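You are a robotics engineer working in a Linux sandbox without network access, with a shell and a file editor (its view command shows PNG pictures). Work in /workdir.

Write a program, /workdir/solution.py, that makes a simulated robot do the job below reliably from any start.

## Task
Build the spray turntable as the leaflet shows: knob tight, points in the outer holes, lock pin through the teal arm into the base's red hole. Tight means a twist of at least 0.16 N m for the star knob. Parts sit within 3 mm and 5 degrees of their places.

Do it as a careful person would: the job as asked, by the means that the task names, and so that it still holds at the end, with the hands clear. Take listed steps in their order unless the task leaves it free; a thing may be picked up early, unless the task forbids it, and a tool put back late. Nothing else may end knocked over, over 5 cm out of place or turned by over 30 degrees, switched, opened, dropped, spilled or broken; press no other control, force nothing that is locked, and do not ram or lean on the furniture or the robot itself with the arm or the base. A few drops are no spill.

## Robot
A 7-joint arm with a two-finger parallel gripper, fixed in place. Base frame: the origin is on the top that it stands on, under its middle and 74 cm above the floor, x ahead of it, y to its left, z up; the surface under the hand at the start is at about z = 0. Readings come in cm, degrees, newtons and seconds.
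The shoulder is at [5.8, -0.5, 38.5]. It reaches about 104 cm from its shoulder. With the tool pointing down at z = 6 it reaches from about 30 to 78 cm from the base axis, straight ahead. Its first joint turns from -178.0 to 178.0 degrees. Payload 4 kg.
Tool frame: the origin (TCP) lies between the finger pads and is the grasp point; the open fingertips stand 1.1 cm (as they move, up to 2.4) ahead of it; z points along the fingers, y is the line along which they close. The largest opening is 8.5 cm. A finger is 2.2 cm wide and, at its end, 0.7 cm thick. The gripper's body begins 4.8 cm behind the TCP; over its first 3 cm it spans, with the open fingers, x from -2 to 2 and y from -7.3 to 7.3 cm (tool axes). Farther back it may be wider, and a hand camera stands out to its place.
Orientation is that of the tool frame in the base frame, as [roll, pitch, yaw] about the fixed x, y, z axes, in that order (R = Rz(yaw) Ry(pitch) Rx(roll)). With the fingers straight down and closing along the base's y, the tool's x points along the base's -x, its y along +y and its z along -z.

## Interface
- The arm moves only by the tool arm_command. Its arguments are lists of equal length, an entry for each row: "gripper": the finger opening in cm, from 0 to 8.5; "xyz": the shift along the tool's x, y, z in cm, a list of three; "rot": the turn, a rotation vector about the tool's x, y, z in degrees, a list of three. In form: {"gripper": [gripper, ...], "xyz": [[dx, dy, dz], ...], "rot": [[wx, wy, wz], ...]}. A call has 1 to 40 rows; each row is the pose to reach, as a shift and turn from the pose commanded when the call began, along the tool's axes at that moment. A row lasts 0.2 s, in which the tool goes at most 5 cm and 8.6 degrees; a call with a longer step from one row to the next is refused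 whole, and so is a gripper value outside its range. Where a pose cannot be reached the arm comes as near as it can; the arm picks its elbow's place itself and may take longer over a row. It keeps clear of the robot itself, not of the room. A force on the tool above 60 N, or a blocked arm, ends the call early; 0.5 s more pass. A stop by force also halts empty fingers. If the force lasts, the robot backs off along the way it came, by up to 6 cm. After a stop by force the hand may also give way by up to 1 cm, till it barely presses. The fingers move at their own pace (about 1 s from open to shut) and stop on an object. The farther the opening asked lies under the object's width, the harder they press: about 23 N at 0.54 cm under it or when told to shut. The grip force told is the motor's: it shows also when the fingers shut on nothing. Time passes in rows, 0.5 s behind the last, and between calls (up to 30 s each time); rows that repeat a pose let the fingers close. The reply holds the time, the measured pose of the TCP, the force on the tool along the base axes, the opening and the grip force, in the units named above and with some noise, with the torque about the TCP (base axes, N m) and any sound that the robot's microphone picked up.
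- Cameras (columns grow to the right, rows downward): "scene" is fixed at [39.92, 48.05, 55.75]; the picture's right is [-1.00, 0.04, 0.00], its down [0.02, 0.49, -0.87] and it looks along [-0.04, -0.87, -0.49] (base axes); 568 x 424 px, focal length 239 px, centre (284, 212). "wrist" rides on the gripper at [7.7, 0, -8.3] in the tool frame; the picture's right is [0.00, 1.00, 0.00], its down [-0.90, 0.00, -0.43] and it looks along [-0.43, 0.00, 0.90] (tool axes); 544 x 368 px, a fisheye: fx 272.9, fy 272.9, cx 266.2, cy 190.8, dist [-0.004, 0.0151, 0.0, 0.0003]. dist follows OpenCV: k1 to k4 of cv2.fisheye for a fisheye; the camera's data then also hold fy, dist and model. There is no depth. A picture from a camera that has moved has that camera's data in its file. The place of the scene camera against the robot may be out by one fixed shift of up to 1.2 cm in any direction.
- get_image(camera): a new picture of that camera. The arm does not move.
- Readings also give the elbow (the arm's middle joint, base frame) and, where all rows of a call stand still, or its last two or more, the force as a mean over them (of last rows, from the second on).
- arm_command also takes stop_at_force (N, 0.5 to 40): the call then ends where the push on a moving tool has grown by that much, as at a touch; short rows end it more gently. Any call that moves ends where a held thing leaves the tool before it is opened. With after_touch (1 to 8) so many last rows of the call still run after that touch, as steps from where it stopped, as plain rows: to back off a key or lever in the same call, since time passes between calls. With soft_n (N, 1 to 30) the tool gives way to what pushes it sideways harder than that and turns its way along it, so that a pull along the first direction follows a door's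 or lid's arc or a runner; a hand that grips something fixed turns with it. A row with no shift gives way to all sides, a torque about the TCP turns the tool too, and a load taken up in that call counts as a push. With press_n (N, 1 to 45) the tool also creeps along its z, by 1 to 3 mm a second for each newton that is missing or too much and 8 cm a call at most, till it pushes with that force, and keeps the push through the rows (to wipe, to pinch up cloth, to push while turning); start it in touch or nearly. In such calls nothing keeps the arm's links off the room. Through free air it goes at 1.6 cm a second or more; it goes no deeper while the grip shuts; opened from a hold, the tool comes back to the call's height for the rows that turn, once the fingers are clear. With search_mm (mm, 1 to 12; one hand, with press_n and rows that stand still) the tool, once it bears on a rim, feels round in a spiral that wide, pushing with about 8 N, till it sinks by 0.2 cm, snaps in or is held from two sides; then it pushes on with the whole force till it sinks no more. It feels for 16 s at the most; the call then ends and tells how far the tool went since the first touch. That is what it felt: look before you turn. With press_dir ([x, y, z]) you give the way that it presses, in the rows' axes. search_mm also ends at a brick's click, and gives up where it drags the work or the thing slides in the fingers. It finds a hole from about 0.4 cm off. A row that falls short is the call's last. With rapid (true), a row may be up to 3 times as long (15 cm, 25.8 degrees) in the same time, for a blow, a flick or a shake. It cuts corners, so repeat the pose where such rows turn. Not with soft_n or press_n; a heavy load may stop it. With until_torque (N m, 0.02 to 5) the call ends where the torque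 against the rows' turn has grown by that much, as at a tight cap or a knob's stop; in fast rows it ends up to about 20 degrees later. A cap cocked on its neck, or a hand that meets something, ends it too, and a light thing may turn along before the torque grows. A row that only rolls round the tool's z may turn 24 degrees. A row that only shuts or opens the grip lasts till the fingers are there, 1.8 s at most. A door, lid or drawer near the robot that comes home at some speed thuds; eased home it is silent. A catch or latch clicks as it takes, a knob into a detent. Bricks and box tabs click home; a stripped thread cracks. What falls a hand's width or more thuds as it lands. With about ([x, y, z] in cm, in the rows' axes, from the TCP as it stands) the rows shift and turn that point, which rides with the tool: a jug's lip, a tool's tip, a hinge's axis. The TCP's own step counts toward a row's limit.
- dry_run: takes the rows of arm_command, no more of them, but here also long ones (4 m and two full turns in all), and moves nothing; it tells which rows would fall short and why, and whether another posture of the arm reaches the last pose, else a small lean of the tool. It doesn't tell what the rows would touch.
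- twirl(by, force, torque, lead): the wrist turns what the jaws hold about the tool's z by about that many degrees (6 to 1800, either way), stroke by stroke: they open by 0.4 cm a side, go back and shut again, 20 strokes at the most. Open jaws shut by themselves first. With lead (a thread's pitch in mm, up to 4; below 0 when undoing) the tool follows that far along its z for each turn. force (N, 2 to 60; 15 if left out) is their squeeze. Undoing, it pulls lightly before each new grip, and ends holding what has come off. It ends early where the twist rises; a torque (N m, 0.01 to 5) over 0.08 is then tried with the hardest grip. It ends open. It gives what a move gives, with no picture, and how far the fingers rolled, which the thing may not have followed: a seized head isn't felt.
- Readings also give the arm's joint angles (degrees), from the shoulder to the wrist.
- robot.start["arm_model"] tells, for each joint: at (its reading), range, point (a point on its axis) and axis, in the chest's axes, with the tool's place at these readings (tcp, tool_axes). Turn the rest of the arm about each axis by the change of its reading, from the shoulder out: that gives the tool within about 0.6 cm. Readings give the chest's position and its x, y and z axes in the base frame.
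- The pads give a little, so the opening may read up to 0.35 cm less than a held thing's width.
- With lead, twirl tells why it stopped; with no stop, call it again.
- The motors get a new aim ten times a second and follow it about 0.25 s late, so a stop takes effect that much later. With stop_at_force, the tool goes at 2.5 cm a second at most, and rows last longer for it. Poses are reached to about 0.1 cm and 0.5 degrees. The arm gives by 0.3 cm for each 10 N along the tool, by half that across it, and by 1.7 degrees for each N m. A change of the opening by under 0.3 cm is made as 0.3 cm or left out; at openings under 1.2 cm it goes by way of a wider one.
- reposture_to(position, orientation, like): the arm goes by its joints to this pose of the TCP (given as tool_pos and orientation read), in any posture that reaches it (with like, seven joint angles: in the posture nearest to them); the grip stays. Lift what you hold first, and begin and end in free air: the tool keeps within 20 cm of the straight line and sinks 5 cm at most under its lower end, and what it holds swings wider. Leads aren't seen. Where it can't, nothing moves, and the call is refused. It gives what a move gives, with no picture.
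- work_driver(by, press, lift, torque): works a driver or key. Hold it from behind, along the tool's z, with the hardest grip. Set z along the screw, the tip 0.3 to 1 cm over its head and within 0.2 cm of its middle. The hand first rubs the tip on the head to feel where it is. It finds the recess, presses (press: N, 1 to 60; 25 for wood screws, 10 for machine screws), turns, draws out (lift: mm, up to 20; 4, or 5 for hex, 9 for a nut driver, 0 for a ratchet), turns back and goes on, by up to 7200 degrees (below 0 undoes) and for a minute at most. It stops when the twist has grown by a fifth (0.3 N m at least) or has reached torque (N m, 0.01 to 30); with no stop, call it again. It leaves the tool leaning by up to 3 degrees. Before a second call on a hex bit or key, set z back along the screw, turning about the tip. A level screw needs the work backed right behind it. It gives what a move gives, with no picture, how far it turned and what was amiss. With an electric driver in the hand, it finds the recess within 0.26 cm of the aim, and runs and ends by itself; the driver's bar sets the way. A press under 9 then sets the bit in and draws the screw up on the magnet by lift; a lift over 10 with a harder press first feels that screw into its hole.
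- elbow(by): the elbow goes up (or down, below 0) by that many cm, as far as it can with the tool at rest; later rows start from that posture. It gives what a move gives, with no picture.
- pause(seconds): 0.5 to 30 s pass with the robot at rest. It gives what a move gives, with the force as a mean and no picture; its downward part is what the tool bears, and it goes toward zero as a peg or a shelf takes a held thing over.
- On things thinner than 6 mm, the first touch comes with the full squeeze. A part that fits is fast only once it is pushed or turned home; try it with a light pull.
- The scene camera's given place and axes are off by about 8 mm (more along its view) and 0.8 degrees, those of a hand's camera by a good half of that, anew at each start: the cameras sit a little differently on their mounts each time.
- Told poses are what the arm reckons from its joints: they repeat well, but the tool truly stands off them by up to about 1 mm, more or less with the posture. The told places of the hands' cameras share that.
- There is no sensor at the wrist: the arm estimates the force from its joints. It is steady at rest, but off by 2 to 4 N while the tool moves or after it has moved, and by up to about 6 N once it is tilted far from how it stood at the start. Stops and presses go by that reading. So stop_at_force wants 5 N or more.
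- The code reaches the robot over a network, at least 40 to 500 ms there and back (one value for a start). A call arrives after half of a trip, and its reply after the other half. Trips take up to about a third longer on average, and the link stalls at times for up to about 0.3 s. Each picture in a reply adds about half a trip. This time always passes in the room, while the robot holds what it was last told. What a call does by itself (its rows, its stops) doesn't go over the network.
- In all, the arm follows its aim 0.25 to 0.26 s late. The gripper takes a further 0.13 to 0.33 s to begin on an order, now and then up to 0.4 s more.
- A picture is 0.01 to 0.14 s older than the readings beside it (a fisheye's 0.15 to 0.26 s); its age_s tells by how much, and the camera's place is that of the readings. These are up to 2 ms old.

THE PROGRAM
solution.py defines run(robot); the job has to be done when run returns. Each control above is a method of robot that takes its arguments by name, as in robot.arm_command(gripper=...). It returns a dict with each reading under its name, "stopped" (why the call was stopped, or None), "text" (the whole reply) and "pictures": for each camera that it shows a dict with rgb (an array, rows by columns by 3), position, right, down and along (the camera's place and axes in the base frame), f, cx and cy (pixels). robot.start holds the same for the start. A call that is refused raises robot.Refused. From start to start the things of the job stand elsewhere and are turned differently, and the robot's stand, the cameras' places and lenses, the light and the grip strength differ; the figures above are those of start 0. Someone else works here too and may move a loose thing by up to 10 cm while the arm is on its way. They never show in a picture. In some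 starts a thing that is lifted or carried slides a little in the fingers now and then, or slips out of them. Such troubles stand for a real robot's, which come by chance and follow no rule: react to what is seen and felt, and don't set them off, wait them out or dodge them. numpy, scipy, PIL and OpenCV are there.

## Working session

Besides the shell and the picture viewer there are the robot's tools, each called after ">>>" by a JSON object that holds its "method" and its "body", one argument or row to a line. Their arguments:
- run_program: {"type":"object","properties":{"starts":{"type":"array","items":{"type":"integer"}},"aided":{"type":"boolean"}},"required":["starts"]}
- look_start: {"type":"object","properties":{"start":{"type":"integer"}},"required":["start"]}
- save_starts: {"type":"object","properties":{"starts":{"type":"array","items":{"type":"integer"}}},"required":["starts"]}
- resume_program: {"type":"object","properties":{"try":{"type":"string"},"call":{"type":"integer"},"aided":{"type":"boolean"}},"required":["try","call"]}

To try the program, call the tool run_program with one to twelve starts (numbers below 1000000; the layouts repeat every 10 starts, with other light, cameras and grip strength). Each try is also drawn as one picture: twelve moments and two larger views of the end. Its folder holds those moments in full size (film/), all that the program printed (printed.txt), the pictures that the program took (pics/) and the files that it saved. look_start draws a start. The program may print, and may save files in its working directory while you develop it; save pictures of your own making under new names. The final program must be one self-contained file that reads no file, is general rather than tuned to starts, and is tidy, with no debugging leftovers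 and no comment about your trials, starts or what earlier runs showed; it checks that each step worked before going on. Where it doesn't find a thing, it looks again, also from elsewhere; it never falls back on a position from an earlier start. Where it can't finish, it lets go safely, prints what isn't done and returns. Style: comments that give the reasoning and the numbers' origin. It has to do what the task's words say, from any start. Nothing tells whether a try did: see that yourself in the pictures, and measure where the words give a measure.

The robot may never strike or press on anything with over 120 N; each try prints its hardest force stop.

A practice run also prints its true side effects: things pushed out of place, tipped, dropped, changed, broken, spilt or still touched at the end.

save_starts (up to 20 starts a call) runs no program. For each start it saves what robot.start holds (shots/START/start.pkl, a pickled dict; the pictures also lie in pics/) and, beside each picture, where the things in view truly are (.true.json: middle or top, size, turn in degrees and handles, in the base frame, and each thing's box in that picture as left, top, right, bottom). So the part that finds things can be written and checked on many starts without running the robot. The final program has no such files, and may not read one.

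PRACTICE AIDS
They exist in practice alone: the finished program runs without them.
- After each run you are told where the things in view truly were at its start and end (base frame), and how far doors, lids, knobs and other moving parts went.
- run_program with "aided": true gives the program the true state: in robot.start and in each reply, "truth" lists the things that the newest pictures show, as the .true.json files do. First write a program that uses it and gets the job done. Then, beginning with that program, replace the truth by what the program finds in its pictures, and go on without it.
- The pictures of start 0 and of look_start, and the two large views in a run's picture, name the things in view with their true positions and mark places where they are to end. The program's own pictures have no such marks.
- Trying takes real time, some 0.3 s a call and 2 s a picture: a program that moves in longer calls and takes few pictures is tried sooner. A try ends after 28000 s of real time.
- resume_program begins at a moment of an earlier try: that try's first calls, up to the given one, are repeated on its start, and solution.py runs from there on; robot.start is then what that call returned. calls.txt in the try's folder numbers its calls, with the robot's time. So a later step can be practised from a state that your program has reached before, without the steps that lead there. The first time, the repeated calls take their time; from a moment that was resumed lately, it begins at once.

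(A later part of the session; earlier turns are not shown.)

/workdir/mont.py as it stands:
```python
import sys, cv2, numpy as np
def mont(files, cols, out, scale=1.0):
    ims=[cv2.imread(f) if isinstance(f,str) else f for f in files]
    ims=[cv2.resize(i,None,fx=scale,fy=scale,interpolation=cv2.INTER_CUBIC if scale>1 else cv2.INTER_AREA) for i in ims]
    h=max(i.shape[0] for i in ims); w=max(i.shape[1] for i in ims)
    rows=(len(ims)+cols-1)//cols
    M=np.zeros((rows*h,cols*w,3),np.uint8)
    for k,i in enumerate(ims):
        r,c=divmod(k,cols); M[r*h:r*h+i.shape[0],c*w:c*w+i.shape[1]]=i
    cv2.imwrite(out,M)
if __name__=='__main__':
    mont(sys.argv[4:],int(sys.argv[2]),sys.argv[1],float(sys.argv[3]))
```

```bash
cd /workdir && ls && ls dev runs && cat dev/m1.py && cat dev/e6.py && cat lg.sh
```

```text
dev
lg.sh
mont.py
pics
pk.py
runs
shots
solution.py
start0
t1.py
t2.py
t3.py
t4.py
t5.py
t6.py
t7.py
v
dev:
base.py
e1.py
e2.py
e3.py
e4.py
e5.py
e6.py
m1.py
vis0.py

runs:
002_start1
003_start0
004_start0
005_start0
006_start0
007_start0
import numpy as np, cv2, pickle, time
from scipy.spatial.transform import Rotation as Rot
np.set_printoptions(precision=2,suppress=True,linewidth=160)
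UP=np.array([0,0,1.])
def wrap(a): return (a+180)%360-180
def unit(a): return np.array([np.cos(np.radians(a)),np.sin(np.radians(a)),0])
def frame(h,t=0):
    s,c=np.sin(np.radians(t)),np.cos(np.radians(t)); x=unit(h)*c+UP*s; z=unit(h)*s-UP*c
    return np.c_[x,np.cross(z,x),z]
def tip(o): return float(np.interp(o,[0,2.4,4,5.5,7,8.5],[2.42,2.4,2.26,2.01,1.64,1.12]))
SH=np.array([6,0,38.5])
def bearing(p): return np.degrees(np.arctan2(p[1],p[0]-6))
def reach(p,R): return np.linalg.norm(p-30.95*R[:,2]-SH)
class Arm:
    def __init__(s, robot):
        s.r = robot; s.last = robot.start; s.grip = 8.5; s.n=0; s.T={}
        for t in robot.start['truth']: s.T.setdefault(t['name'],[]).append(t)
    @property
    def p(s): return np.array(s.last['tool_pos'], float)
    @property
    def R(s): return Rot.from_euler('xyz',s.last['orientation'],degrees=True).as_matrix()
    def hl(s):
        R=s.R; h=np.degrees(np.arctan2(R[0,1],-R[1,1])); return h, np.degrees(np.arctan2(R[2,0],-R[2,2]))
    def rows(s,poses,tag='',**kw):
        for i in range(0,len(poses),40):
            P=poses[i:i+40]; p,R=s.p,s.R
            s.last=s.r.arm_command(gripper=[s.grip]*len(P),xyz=[(R.T@(a-p)).tolist() for a,b in P],rot=[Rot.from_matrix(R.T@b).as_rotvec(degrees=True).tolist() for a,b in P],**kw)
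            if s.last['stopped']: break
        s.log(tag,s.p-poses[-1][0]); return s.last
    def log(s,tag,err=''):
        r=s.last; extra=[l for l in r['text'].split('\n') if not l.startswith(('time_s','tool_pos','orient','contact_f','moment','opening','finger_f','joint','elbow','chest'))]
        print(f"{r['time_s']:.0f} {tag} p{s.p} e{err} F{r['contact_force']} M{r['moment']} o{r['opening']} f{r['finger_force']} j{np.round(r['joint angles']).astype(int)}",extra or '')
    def go(s,p,h=None,t=None,grip=None,step=3.5,tag='go',**kw):
        if grip is not None: s.grip=grip
        h0,t0=s.hl(); p0=s.p; p=np.array(p,float); h=h0 if h is None else h; t=t0 if t is None else t
        h0=bearing(p0)+wrap(h0-bearing(p0)); h=bearing(p)+wrap(h-bearing(p))
        if abs(wrap(h-h0))<20: h=h0+wrap(h-h0)
        n=int(max(1,np.ceil(np.linalg.norm(p-p0)/step),np.ceil(np.hypot(h-h0,t-t0)/7.5)))
        return s.rows([(p0+(p-p0)*k/n,frame(h0+(h-h0)*k/n,t0+(t-t0)*k/n)) for k in range(1,n+1)],tag,**kw)
    def jaws(s,g):
        s.grip=g; s.last=s.r.arm_command(gripper=[g],xyz=[[0,0,0]],rot=[[0,0,0]]); s.log('jaws')
    def pic(s,name,cam='wrist'):
        r=s.r.get_image(camera=cam); r['state']={k:v for k,v in s.last.items() if k not in('pictures','truth')}
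        s.n+=1; pickle.dump(r,open(f'{s.n:03d}_{name}.pkl','wb')); s.truth=r['truth']; return r
    def true(s,name,near=None):
        L=[t for t in s.truth if t['name']==name]
        if near is not None: L.sort(key=lambda t:np.linalg.norm(np.array(t['centre'])[:2]-near[:2]))
        return L[0] if L else None
def run(robot):
    a=Arm(robot); a.grip=0; a.n=100; T={'turntable base': [{'centre': [51.9, -11.7, 4.1], 'yaw': -46.0}], 'bearing race': [{'centre': [80.2, -18.6, 1.8], 'yaw': 170.0}, {'centre': [72.3, -17.1, 1.8], 'yaw': 170.0}], 'roller cage': [{'centre': [78.9, -25.7, 1.9], 'yaw': 170.0}], 'lower cross arm': [{'centre': [63.8, -45.0, 0.9], 'yaw': 131.0}], 'upper cross arm': [{'centre': [22.6, 0.9, 0.9], 'yaw': 132.0}], 'nylon washer': [{'centre': [71.0, -24.2, 1.8], 'yaw': 170.0}], 'lock pin': [{'centre': [35.2, 8.0, 4.4], 'yaw': 150.0}], 'painting point': [{'centre': [47.8, 7.6, 3.7], 'yaw': 150.0}, {'centre': [44.8, 2.4, 3.7], 'yaw': 150.0}, {'centre': [43.0, 10.4, 3.7], 'yaw': 150.0}, {'centre': [40.0, 5.2, 3.7], 'yaw': 150.0}], 'star knob': [{'centre': [38.2, 13.1, 3.8], 'yaw': 150.0}], 'leaflet': [{'centre': [26.7, -35.9, 13.3], 'yaw': 123.0}]}
    B=np.array(T['turntable base'][0]['centre']); B[2]=0; byaw=T['turntable base'][0]['yaw']; pb=bearing(B)
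    def show(name,near):
        t=a.true(name,near)
        if t: print('   true',name,t['centre'],t['yaw'],t['tilt'],'in tool',a.R.T@(np.array(t['centre'])-a.p))
        return np.array(t['centre']) if t else None
    def pick(name,G,h,t,g,op):
        R=frame(h,t); p=G-R@g
        a.go([*a.p[:2],max(a.p[2],13)]); a.go([p[0],p[1],13],h,t,grip=op); a.go(p+UP*5,h,t); a.pic(name+'_look'); show(name,G)
        a.go(p,h,t,stop_at_force=12,tag='down'); a.jaws(0); a.pic(name+'_grip'); show(name,G)
        a.go(p+UP*2.5,tag='lift'); 
    def put(name,G,h,t,g,entry,op,centre_off):
        R=frame(h,t); p=G-R@g
        a.go([*a.p[:2],max(p[2]+entry+1,13.5)]); a.go([p[0],p[1],max(p[2]+entry+1,13.5)],h,t); a.go(p+UP*entry,h,t); a.pic(name+'_over'); show(name,G)
        a.go(p,h,t,step=0.5,stop_at_force=7,tag='insert'); 
        if a.p[2]>p[2]+0.25:
            a.last=robot.arm_command(gripper=[0]*5,xyz=[[0,0,0]]*5,rot=[[0,0,0]]*5,press_n=8,search_mm=3,press_dir=(a.R.T@-UP).tolist()); a.log('search')
            if a.p[2]>p[2]+0.1: a.go([*a.p[:2],p[2]],step=0.5,stop_at_force=7,tag='insert2')
        a.pic(name+'_in'); show(name,G)
        if op: a.jaws(op); a.go(a.p+UP*6); a.pic(name+'_done'); show(name,G)
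    def ring(name,k,zb,th,w,depth):
        o=T[name][k]; G=np.array(o['centre']); ph=bearing(G); best=None
        for off in (0,14,-14,27,-27):
            for hh in (o['yaw']+90+off,o['yaw']-90+off):
                for t in np.arange(0,35,2.):
                    if reach(G+UP*7,frame(hh,t))<71.5 and abs(wrap(hh-ph))<130:
                        c=t+abs(off)*.1+abs(wrap(hh-ph))*.02
                        if best is None or c<best[0]: best=(c,hh,t)
                        break
        _,h,t=best; print('ring',name,h,t); gx=-0.4*min(1,t/15); s,c=np.sin(np.radians(t)),np.cos(np.radians(t))
        gz=tip(w)-(depth+th/2-(1.1+gx)*s)/c; g=np.array([gx,0,gz])
        pick(name,G,h,t,g,w+1.2)
        zz=zb+th/2+depth+0.08
        put(name,B+UP*zz,pb+(100 if t>10 else 0)*np.sign(wrap(h-ph)),t,g,8.6-zz,w+0.8,0)
    def bar(name,yaw,out):
        o=T[name][0]; C=np.array(o['centre']); best=None
        for hh in (o['yaw'],o['yaw']+180):
            for t in np.arange(-30,31,2.):
                G=C-unit(hh)*4
                if 26<reach(G+UP*2,frame(hh,t))<71 and 26<reach(G+UP*11,frame(hh,t))<71 and abs(wrap(hh-bearing(G)))<145:
                    c=abs(t)+abs(wrap(hh-bearing(G)))*.02
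                    if best is None or c<best[0]: best=(c,hh,t,G)
        _,h,t,G=best; print('bar',h,t); s,c=np.sin(np.radians(t)),np.cos(np.radians(t))
        g=np.array([0,0,tip(4)-(0.7-1.1*abs(s))/c])
        pick(name,G,h,t,g,5.4)
        a.go(a.p+out)
        hh=min((yaw,yaw+180),key=lambda v:abs(wrap(v-pb)))
        put(name,B-unit(hh)*4+UP*5.3,hh,t,g,4.2,5.2,0)

    a.truth=robot.start['truth']; a.log('start')
    p=a.p; a.go([51.9,-11.7,p[2]],pb+125,0)
    a.go([51.9,-11.7,10.5],step=.3,stop_at_force=6,tag='touch'); a.pic('knob_touch'); show('star knob',B)
    def roll(by,rate=22.,sink=0,**kw):
        n=int(np.ceil(abs(by)/rate))
        a.last=robot.arm_command(gripper=[a.grip]*n,xyz=[[0,0,sink*k/n] for k in range(1,n+1)],rot=[[0,0,by*k/n] for k in range(1,n+1)],**kw); a.truth=a.last['truth']; a.log('roll %g'%by)
    t0=time.time()
    for k in range(7):
        roll(250,sink=0.125*250/360+0.02,until_torque=0.3)
        a.jaws(5.5); roll(-250); a.jaws(0)
        if k in (0,6): a.pic('k'); show('star knob',B); show('turntable base',B)
    print('real',time.time()-t0)
    a.last=robot.twirl(by=900,force=15,torque=0.25,lead=1.25); a.log('twirl'); print('real',time.time()-t0); a.pic('k'); show('star knob',B); show('turntable base',B); show('lower cross arm',B)
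    a.grip=5.5; a.go(a.p,pb,0); a.jaws(0); a.pic('k'); show('star knob',B)
    for k in range(12):
        roll(0.4 if k<6 else 2); 
        if k%3==2: a.pic('k'); show('star knob',B); show('turntable base',B)
    a.jaws(5.5); a.go(a.p+UP*6); a.pic('knob_done'); show('lower cross arm',B); show('turntable base',B)
    byaw=a.true('turntable base')['yaw']
    a.go(B+unit(byaw)*5.5+UP*13,byaw+90,-20); a.pic('redview')
    o=T['lock pin'][0]; G=np.array(o['centre']); G[2]=7.1; g=np.array([0,0,tip(1.8)-1.0]); hb=o['yaw']+180
    a.go([*a.p[:2],15],None,0)
    pick('lock pin',G,hb,0,g,3.2); a.go([*a.p[:2],19.5]); H=B+unit(byaw)*5.5; a.go(H+UP*19.5,byaw+90,0); a.pic('pinhigh')
    put('lock pin',H+UP*7.4,byaw+90,0,g,6.2,2.8,0)
    a.go(B+unit(byaw)*5.5+UP*13,byaw+90,-20); a.pic('redview'); a.go([*a.p[:2],15],None,0)
    for k,o in enumerate(T['painting point']):
        G=np.array(o['centre']); G[2]=3.0; g=np.array([0,0,tip(2.4)-0.45]); t=(0,0,-15,0)[k]
        if t: g=np.array([0,0,tip(2.4)-0.25])
        a.go([*a.p[:2],15]); a.go([*G[:2],15],hb,t)
        pick('painting point',G,hb,t,g,3.6); a.go([*a.p[:2],15])
        H=B+unit(byaw+90*k)*15; a.go(H+UP*15,bearing(H),t); a.pic('pointhigh')
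        put('painting point',H+UP*6.9+unit(0)*(0,0.1,0,0.2)[k],bearing(H),t,g,2.0,3.4,0)
    a.go(B+UP*25,pb,20); a.pic('end')
#!/bin/bash
grep -v " go p" ${1:-$(ls -d runs/* | tail -1)}/printed.txt | sed -e "s/'mean force[^]]*\]',\? \?//; s/the force on the tool changed by as much as was asked; the commanded pose now lies on the row's line, as far along as the tool got/FORCE/; s/; the commanded pose is now the measured one//; s/ \[\]$//" | cut -c1-300
```

```bash
cd /workdir && cat dev/vis0.py && cat t7.py && cat dev/e5.py | head -150
```

```text
import numpy as np, cv2, pickle
from scipy.spatial.transform import Rotation as Rot
from scipy.optimize import least_squares
np.set_printoptions(precision=3,suppress=True,linewidth=160)
def load(f,cam='wrist'):
    return pickle.load(open(f,'rb'))['pictures'][cam]
def campose(pic,d):
    C=np.array([pic['right'],pic['down'],pic['along']]).T
    u,_,vt=np.linalg.svd(C); C=u@vt
    return np.array(pic['position'])+C@d[:3], C@Rot.from_rotvec(np.radians(d[3:6])).as_matrix()
def proj(pic,d,P):
    c,C=campose(pic,d); q=(np.asarray(P,float)-c)@C
    r=np.hypot(q[...,0],q[...,1]); th=np.arctan2(r,q[...,2]); k=pic['dist']
    td=th*(1+k[0]*th**2+k[1]*th**4+k[2]*th**6+k[3]*th**8); s=td/np.maximum(r,1e-9)
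    return np.stack([pic['f']*s*q[...,0]+pic['cx'],pic['fy']*s*q[...,1]+pic['cy']],-1)
def ray(pic,d,uv):
    c,C=campose(pic,d); uv=np.asarray(uv,float)
    x=(uv[...,0]-pic['cx'])/pic['f']; y=(uv[...,1]-pic['cy'])/pic['fy']; td=np.hypot(x,y); th=td.copy(); k=pic['dist']
    for _ in range(8): th=td/(1+k[0]*th**2+k[1]*th**4+k[2]*th**6+k[3]*th**8)
    s=np.sin(th)/np.maximum(td,1e-9)
    return c,np.stack([x*s,y*s,np.cos(th)],-1)@C.T
def onz(pic,d,uv,z):
    c,v=ray(pic,d,uv); return c+v*((z-c[2])/v[...,2])[...,None]
def plane(pic,d,o,ex,ey,w,h,res):
    gx,gy=np.meshgrid((np.arange(int(w/res))+.5)*res-w/2,h/2-(np.arange(int(h/res))+.5)*res)
    P=np.array(o)+gx[...,None]*np.array(ex)+gy[...,None]*np.array(ey)
    uv=proj(pic,d,P).astype(np.float32)
    return cv2.remap(pic['rgb'][...,::-1].copy(),uv[...,0],uv[...,1],cv2.INTER_CUBIC)
def grid(im,w,h,res,o=(0,0),step=0.5):
    im=im.copy()
    for x in np.arange(np.ceil((o[0]-w/2)/step)*step,o[0]+w/2,step):
        u=int((x-o[0]+w/2)/res); big=abs(x-round(x))<1e-6
        im[::(2 if big else 6),min(u,im.shape[1]-1)]=(0,255,0)
        if big: cv2.putText(im,'%g'%x,(u+2,12),0,0.4,(0,0,255),1)
    for y in np.arange(np.ceil((o[1]-h/2)/step)*step,o[1]+h/2,step):
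        v=int((o[1]+h/2-y)/res); big=abs(y-round(y))<1e-6
        im[min(v,im.shape[0]-1),::(2 if big else 6)]=(0,255,0)
        if big: cv2.putText(im,'%g'%y,(2,v-2),0,0.4,(0,0,255),1)
    return im
from scipy.ndimage import map_coordinates, gaussian_filter
def circ(c,r,z,n=60,a0=0,a1=360):
    a=np.radians(np.linspace(a0,a1,n,endpoint=False))
    return np.c_[c[0]+r*np.cos(a),c[1]+r*np.sin(a),np.full(n,z)], np.c_[-np.sin(a),np.cos(a),0*a]
def seg(a,b,n):
    a=np.array(a,float);b=np.array(b,float);t=(np.arange(n)+.5)/n
    return a+t[:,None]*(b-a), np.tile((b-a)/np.linalg.norm(b-a),(n,1))
def cat(L): return np.concatenate([l[0] for l in L]),np.concatenate([l[1] for l in L])
def edges(pic,uv,n,rng):
    if 'sm' not in pic: pic['sm']=cv2.GaussianBlur(pic['rgb'].astype(np.float32),(0,0),0.6)
    s=np.arange(-rng-1,rng+1.01,0.25); q=(uv[:,None]+s[None,:,None]*n[:,None]).astype(np.float32)
    pr=cv2.remap(pic['sm'],q[...,0],q[...,1],cv2.INTER_CUBIC,borderMode=cv2.BORDER_REPLICATE)
    g=np.linalg.norm(pr[:,4:]-pr[:,:-4],axis=-1); s=s[2:-2]
    pk=(g[:,1:-1]>=g[:,:-2])&(g[:,1:-1]>g[:,2:]); sc=np.where(pk,g[:,1:-1]*np.exp(-.5*(s[1:-1]/rng)**2),0)
    k=sc.argmax(1)+1; i=np.arange(len(k)); a,b,c=g[i,k-1],g[i,k],g[i,k+1]
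    off=s[k]+0.25*0.5*(a-c)/np.minimum(a-2*b+c,-1e-6)
    return off, np.where(sc.max(1)>0,b,0)
def efit(pics,d,model,x0,rngs=(5,3,2,1.5),ming=6,prior=None):
    x=np.array(x0,float)
    for rng in rngs:
        O=[]
        for k,p in enumerate(pics):
            dd=d(x) if callable(d) else d
            P,T=model(x,k); uv=proj(p,dd,P); t=proj(p,dd,P+0.01*T)-uv; n=np.c_[t[:,1],-t[:,0]]; n/=np.linalg.norm(n,axis=1)[:,None]+1e-12
            off,g=edges(p,uv,n,rng); ok=(g>ming)&(uv[:,0]>3)&(uv[:,0]<540)&(uv[:,1]>3)&(uv[:,1]<364)
            O.append((ok,(uv+off[:,None]*n)[ok],n[ok]))
        def res(x):
            dd=d(x) if callable(d) else d
            return np.concatenate([((proj(p,dd,model(x,k)[0][O[k][0]])-O[k][1])*O[k][2]).sum(1) for k,p in enumerate(pics)]+([prior(x)] if prior else []))
        r=least_squares(res,x,loss='cauchy',f_scale=max(0.3,rng/5)); x=r.x
    return x,np.median(abs(r.fun)),len(r.fun)
def zoom(p,d,center,half,S,P):
    u=proj(p,d,center); x0,y0=(u-half).astype(int)
    M=np.array([[S,0,-x0*S+ (S-1)/2],[0,S,-y0*S+(S-1)/2]],float)
    im=cv2.warpAffine(p['rgb'][...,::-1].copy(),M,(2*half*S,2*half*S),flags=cv2.INTER_CUBIC)
    if P is not None:
        for q in proj(p,d,P)@M[:,:2].T+M[:,2]: cv2.circle(im,(int(round(q[0])),int(round(q[1]))),1,(0,255,0),-1)
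    return im
def rot2(a): a=np.radians(a); return np.array([[np.cos(a),-np.sin(a),0],[np.sin(a),np.cos(a),0],[0,0,1]])
def place(m,x,y,a): return m[0]@rot2(a).T+[x,y,0], m[1]@rot2(a).T
exec(open('dev/vis0.py').read())
from mont import mont
CAM_R = np.array([[0,1,0],[-0.9027,0,-0.4303],[-0.4303,0,0.9027]]).T
def toolpic(p):
    q=dict(p); q['position']=np.array([7.68,0,-8.25]); q['right'],q['down'],q['along']=CAM_R.T; return q
R='runs/005_start0/'
d=np.array([0.289,0.017,0.079,-0.543,0.107,0.129])
pics=[toolpic(load(R+f'f{g}.pkl')) for g in ('8.5','5.5','4','2.4')]
O=[8.52,5.53,4.04,2.44]; T=[1.12,2.01,2.26,2.4]
def pad(o,t,x):
    L=[]
    for s in (1,-1):
        y=s*(o/2+x[0])+x[5]; a=1.1+x[1]; b=-1.1+x[2]; yo=y+s*x[3]; t0=t-x[4]
        L+=[seg([a,y+s*.15,t],[a,yo-s*.1,t],5),seg([a-.3,y,t],[b+.3,y,t],10),seg([b,y,t-.4],[b,y,t0+.4],14),seg([a,yo,t-.2],[a,yo,t0+.3],14),seg([a,y+s*.25,t0],[a,yo-s*.1,t0],4)]
    return cat(L)
for k in range(4):
    print(efit(pics[k:k+1],d,lambda x,_:pad(O[k],x[6],x),[0,0,0,.75,3.75,0,T[k]],rngs=(4,2,1.5)))
x=efit(pics,d,lambda x,k:pad(O[k],x[6+k],x),[0,0,0,.75,3.75,0]+T,rngs=(4,2,1.5)); print(x)
x=efit(pics,lambda x:x[:6],lambda x,k:pad(O[k],T[k],[0,0,0,x[6],x[7],0]),list(d)+[.75,3.75],rngs=(4,2,1.5)); print(x)
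R='runs/004_start0/'
pics=[load(R+f'blk{k}.pkl') for k in range(3)]
def side(p,c,w=4,h=7,res=0.012,z=5):
    cc,_=campose(p,d); v=np.array([c[0]-cc[0],c[1]-cc[1],0]); v/=np.linalg.norm(v); ex=np.cross(v,[0,0,1])
    return grid(plane(p,d,[c[0],c[1],z],ex,[0,0,1],w,h,res),w,h,res,(0,z))
pb=[load(R+f'brd{k}.pkl') for k in range(4)]
def top(p,c,z,yaw): return grid(plane(p,d,[c[0],c[1],z],rot2(yaw)[:,0],rot2(yaw)[:,1],5.6,7,.012),5.6,7,.012)
mont([side(pics[2],[40,5.2]),side(pics[2],[44.8,2.4]),side(pics[2],[35.2,8.0],z=5.5),side(pics[2],[38.2,13.1],w=5.6),top(pb[2],[72.3,-17.1],1.6,170),top(pb[3],[72.3,-17.1],1.6,170),top(pb[3],[80.2,-18.6],1.6,170),top(pics[0],[38.2,13.1],4.9,150)],4,'v/a.png')
print('board',efit(pb,d,lambda x,k:place(cat([seg([s*x[3],-6,x[5]],[s*x[3],6,x[5]],20) for s in (1,-1)]+[seg([-7,s*x[4],x[5]],[7,s*x[4],x[5]],20) for s in (1,-1)]),*x[:3]),[75.6,-21.4,170,8,7,.6],rngs=(4,2,1.5)))
def run(robot):
    a=Arm(robot); a.grip=5.2; a.n=100; T={'turntable base': [{'centre': [51.9, -11.7, 4.1], 'yaw': -46.0}], 'bearing race': [{'centre': [80.2, -18.6, 1.8], 'yaw': 170.0}, {'centre': [72.3, -17.1, 1.8], 'yaw': 170.0}], 'roller cage': [{'centre': [78.9, -25.7, 1.9], 'yaw': 170.0}], 'lower cross arm': [{'centre': [63.8, -45.0, 0.9], 'yaw': 131.0}], 'upper cross arm': [{'centre': [22.6, 0.9, 0.9], 'yaw': 132.0}], 'nylon washer': [{'centre': [71.0, -24.2, 1.8], 'yaw': 170.0}], 'lock pin': [{'centre': [35.2, 8.0, 4.4], 'yaw': 150.0}], 'painting point': [{'centre': [47.8, 7.6, 3.7], 'yaw': 150.0}, {'centre': [44.8, 2.4, 3.7], 'yaw': 150.0}, {'centre': [43.0, 10.4, 3.7], 'yaw': 150.0}, {'centre': [40.0, 5.2, 3.7], 'yaw': 150.0}], 'star knob': [{'centre': [38.2, 13.1, 3.8], 'yaw': 150.0}], 'leaflet': [{'centre': [26.7, -35.9, 13.3], 'yaw': 123.0}]}
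    B=np.array(T['turntable base'][0]['centre']); B[2]=0; byaw=T['turntable base'][0]['yaw']; pb=bearing(B)
    def show(name,near):
        t=a.true(name,near)
        if t: print('   true',name,t['centre'],t['yaw'],t['tilt'],'in tool',a.R.T@(np.array(t['centre'])-a.p))
        return np.array(t['centre']) if t else None
    def pick(name,G,h,t,g,op):
        R=frame(h,t); p=G-R@g
        a.go([*a.p[:2],max(a.p[2],13)]); a.go([p[0],p[1],13],h,t,grip=op); a.go(p+UP*5,h,t); a.pic(name+'_look'); show(name,G)
        a.go(p,h,t,stop_at_force=12,tag='down'); a.jaws(0); a.pic(name+'_grip'); show(name,G)
        a.go(p+UP*2.5,tag='lift'); 
    def put(name,G,h,t,g,entry,op,centre_off):
        R=frame(h,t); p=G-R@g
        a.go([*a.p[:2],max(p[2]+entry+1,13.5)]); a.go([p[0],p[1],max(p[2]+entry+1,13.5)],h,t); a.go(p+UP*entry,h,t); a.pic(name+'_over'); show(name,G)
        a.go(p,h,t,step=0.5,stop_at_force=7,tag='insert'); 
        if a.p[2]>p[2]+0.25:
            a.last=robot.arm_command(gripper=[0]*5,xyz=[[0,0,0]]*5,rot=[[0,0,0]]*5,press_n=8,search_mm=3,press_dir=(a.R.T@-UP).tolist()); a.log('search')
            if a.p[2]>p[2]+0.1: a.go([*a.p[:2],p[2]],step=0.5,stop_at_force=7,tag='insert2')
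        a.pic(name+'_in'); show(name,G)
        if op: a.jaws(op); a.go(a.p+UP*6); a.pic(name+'_done'); show(name,G)
    def ring(name,k,zb,th,w,depth):
        o=T[name][k]; G=np.array(o['centre']); ph=bearing(G); best=None
        for off in (0,14,-14,27,-27):
            for hh in (o['yaw']+90+off,o['yaw']-90+off):
                for t in np.arange(0,35,2.):
                    if reach(G+UP*7,frame(hh,t))<71.5 and abs(wrap(hh-ph))<130:
                        c=t+abs(off)*.1+abs(wrap(hh-ph))*.02
                        if best is None or c<best[0]: best=(c,hh,t)
                        break
        _,h,t=best; print('ring',name,h,t); gx=-0.4*min(1,t/15); s,c=np.sin(np.radians(t)),np.cos(np.radians(t))
        gz=tip(w)-(depth+th/2-(1.1+gx)*s)/c; g=np.array([gx,0,gz])
        pick(name,G,h,t,g,w+1.2)
        zz=zb+th/2+depth+0.08
        put(name,B+UP*zz,pb+(100 if t>10 else 0)*np.sign(wrap(h-ph)),t,g,8.6-zz,w+0.8,0)
    def bar(name,yaw,out):
        o=T[name][0]; C=np.array(o['centre']); best=None
        for hh in (o['yaw'],o['yaw']+180):
            for t in np.arange(-30,31,2.):
                G=C-unit(hh)*4
                if 26<reach(G+UP*2,frame(hh,t))<71 and 26<reach(G+UP*11,frame(hh,t))<71 and abs(wrap(hh-bearing(G)))<145:
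                    c=abs(t)+abs(wrap(hh-bearing(G)))*.02
                    if best is None or c<best[0]: best=(c,hh,t,G)
        _,h,t,G=best; print('bar',h,t); s,c=np.sin(np.radians(t)),np.cos(np.radians(t))
        g=np.array([0,0,tip(4)-(0.7-1.1*abs(s))/c])
        pick(name,G,h,t,g,5.4)
        a.go(a.p+out)
        hh=min((yaw,yaw+180),key=lambda v:abs(wrap(v-pb)))
        put(name,B-unit(hh)*4+UP*5.3,hh,t,g,4.2,5.2,0)
    bar('upper cross arm',byaw+90,unit(-48)*7)
    ring('nylon washer',0,6.3,.4,4.4,.12)
    o=T['star knob'][0]; G=np.array(o['centre']); G[2]=4.6
    h=min([o['yaw']+90+60*k for k in (1,2,4,5)],key=lambda v:abs(wrap(v-bearing(G)))); g=np.array([0,0,tip(4.4)-0.8])
    pick('star knob',G,h,0,g,5.6)
    a.go([*a.p[:2],14]); p=B+UP*(10.3+g[2]); a.go([p[0],p[1],14],pb,0); a.go(p+UP*.5,pb,0); a.pic('knob_over'); show('star knob',B)
    a.go(p-UP*1,step=.3,stop_at_force=6,tag='touch'); a.pic('knob_touch'); show('star knob',B)
    for k in range(4):
        t0=time.time(); a.last=robot.twirl(by=1800,force=15,torque=0.25,lead=1.25); a.log('twirl %.0f'%(time.time()-t0)); a.pic('knob_tw'); show('star knob',B); show('lower cross arm',B); show('turntable base',B)
        if a.last['stopped'] or 'torque' in a.last['text'] or 'twist' in a.last['text']: break
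    a.grip=a.last['opening']; a.go(a.p+UP*6); a.pic('knob_done')

    o=T['lock pin'][0]; G=np.array(o['centre']); G[2]=7.1; g=np.array([0,0,tip(1.8)-1.0]); hb=o['yaw']+180
    pick('lock pin',G,hb,0,g,3.2); a.go(a.p+UP*2)
    put('lock pin',B+unit(byaw)*5.5+UP*7.4,byaw,0,g,6.2,2.8,0)
    for k,o in enumerate(T['painting point']):
        G=np.array(o['centre']); G[2]=3.0; g=np.array([0,0,tip(2.4)-0.45])
        pick('painting point',G,hb,0,g,3.6); a.go([*a.p[:2],14])
        H=B+unit(byaw+90*k)*15
        put('painting point',H+UP*6.9,bearing(H),0,g,2.0,3.4,0)
    a.go(B+UP*25,pb,20); a.pic('end')
```

>>> {"method": "resume_program", "body": {
  "try": "007_start0",
  "call": 117,
  "aided": true
}}

```text
start 0: the program ran to its end; ended at 511 s after 175 calls; force stops 0; side effects: none; picture: runs/008_start0/film.png
truly, at the start (base frame, cm): turntable base middle [51.9, -11.7, 4.1], turned -46.0 degrees; bearing race middle [80.2, -18.6, 1.8], turned 170.0 degrees; roller cage middle [78.9, -25.7, 1.9], turned 170.0 degrees; bearing race middle [72.3, -17.1, 1.8], turned 170.0 degrees; lower cross arm middle [63.8, -45.0, 0.9], turned 131.0 degrees; upper cross arm middle [22.6, 0.9, 0.9], turned 132.0 degrees; nylon washer middle [71.0, -24.2, 1.8], turned 170.0 degrees; lock pin middle [35.2, 8.0, 4.4], turned 150.0 degrees; painting point middle [47.8, 7.6, 3.7], turned 150.0 degrees; painting point middle [44.8, 2.4, 3.7], turned 150.0 degrees; painting point middle [43.0, 10.4, 3.7], turned 150.0 degrees; painting point middle [40.0, 5.2, 3.7], turned 150.0 degrees; star knob middle [38.2, 13.1, 3.8], turned 150.0 degrees; leaflet middle [26.7, -35.9, 13.3], turned 123.0 degrees
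truly, at the end (base frame, cm): turntable base middle [51.9, -11.7, 4.1], turned -47.0 degrees; lower cross arm middle [52.0, -11.7, 5.4], turned 133.0 degrees; upper cross arm middle [52.0, -11.7, 5.4], turned 43.0 degrees; nylon washer middle [52.0, -11.7, 6.5], turned -106.0 degrees; lock pin middle [55.7, -15.7, 4.5], turned -138.0 degrees; painting point middle [62.2, -22.7, 7.5], turned 157.0 degrees; painting point middle [63.0, -1.5, 7.5], turned -176.0 degrees; painting point middle [41.7, -0.7, 7.5], turned 179.0 degrees; painting point middle [41.0, -21.9, 7.5], turned 147.0 degrees; star knob middle [51.9, -11.7, 8.2], turned -100.0 degrees; point block middle [41.5, 7.8, 1.2], turned 149.0 degrees; bearing board middle [75.6, -21.4, 0.8], turned 170.0 degrees; leaflet middle [26.7, -35.9, 13.3], turned 123.0 degrees
, -2.2, -0.5] M[0.44, 0.07, -0.05] o3.35 f0.0 j[ 19  31  14 126 -18  25 -21] 
485 go p[40.03  5.14 15.03] e[ 0.02  0.02 -0.01] F[1.4, -2.2, -0.5] M[0.42, 0.07, -0.03] o3.35 f0.1 j[ 19  31  14 125 -18  25 -21] 
487 go p[39.97  5.27 13.02] e[-0.03  0.07  0.02] F[2.5, 0.1, 0.1] M[-0.04, 0.34, 0.15] o3.68 f0.2 j[ 18  34  12 126 -19  22 -20] 
488 go p[39.9   5.21  9.9 ] e[-0.1   0.01 -0.05] F[1.2, -0.5, 0.0] M[0.22, 0.22, 0.03] o3.68 f0.0 j[ 15  39   9 126 -21  16 -18] 
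   true painting point [40.0, 5.2, 3.7] 150.0 0 in tool [ 0.12 -0.06  6.2 ]
491 down p[40.11  5.17  4.98] e[ 0.11 -0.03  0.03] F[1.6, 0.4, -1.7] M[-0.03, 0.17, 0.12] o3.68 f0.1 j[ 11  47   4 126 -22   7 -16] 
493 jaws p[40.1   5.17  5.02] e F[1.8, 0.2, -1.5] M[0.0, 0.2, 0.15] o2.41 f22.7 j[ 11  47   4 126 -22   7 -16] ['mean force: [1.67, 0.34, -1.63]']
   true painting point [40.0, 5.2, 3.7] 150.0 0 in tool [-0.11  0.02  1.32]
494 lift p[40.01  5.2   7.44] e[ 0.01  0.   -0.01] F[1.6, 0.9, -2.3] M[0.01, 0.22, 0.08] o2.41 f22.8 j[ 13  43   6 127 -22  11 -17] 
496 go p[40.    5.23 15.05] e[-0.01  0.03  0.05] F[1.2, -0.1, -1.4] M[0.07, 0.16, -0.08] o2.41 f23.3 j[ 20  31  15 126 -18  25 -21] 
498 go p[ 40.92 -21.98  14.9 ] e[-0.01 -0.05 -0.1 ] F[2.4, 0.1, -1.1] M[0.06, 0.38, 0.09] o2.41 f22.5 j[-23  36  13 113 -15  33  15] 
500 go p[ 40.97 -21.92  13.51] e[0.05 0.06 0.01] F[2.5, -0.6, -2.0] M[0.18, 0.32, 0.07] o2.41 f22.6 j[-23  38  13 113 -15  31  15] 
501 go p[ 41.2  -21.93  13.56] e[ 0.07 -0.    0.06] F[1.7, -0.8, -2.5] M[0.22, 0.15, 0.13] o2.41 f22.8 j[-23  38  13 113 -15  31  14] 
502 go p[ 41.09 -21.99  10.81] e[-0.04 -0.06 -0.04] F[1.6, -1.1, -0.5] M[0.19, 0.27, -0.01] o2.41 f22.7 j[-24  42  11 113 -17  27  16] 
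   true painting point [41.0, -21.9, 9.5] 147.0 0 in tool [-0.12 -0.03  1.31]
504 insert p[ 41.08 -21.91   8.86] e[-0.05  0.02  0.01] F[0.4, -1.9, -1.9] M[0.15, 0.18, 0.1] o2.41 f23.0 j[-25  44  10 114 -17  24  16] 
   true painting point [41.0, -21.9, 7.5] 147.0 0 in tool [-0.07  0.03  1.36]
506 jaws p[ 41.12 -21.89   8.89] e F[1.0, -1.2, -2.3] M[0.17, 0.11, 0.13] o3.35 f0.1 j[-25  44  10 114 -17  24  16] ['mean force: [0.81, -1.37, -2.23]']
508 go p[ 41.11 -21.85  14.92] e[-0.01  0.04  0.03] F[0.4, -0.6, -3.1] M[0.15, -0.01, 0.07] o3.35 f0.1 j[-23  36  14 113 -15  33  14] 
   true painting point [41.0, -21.9, 7.5] 147.0 0 in tool [-0.08  0.09  7.42]
510 go p[ 51.89 -11.77  25.04] e[-0.01 -0.07  0.04] F[1.3, -0.3, -1.4] M[0.11, -0.01, 0.02] o3.35 f0.0 j[ -7  22  10 116 -11  22  11]
```

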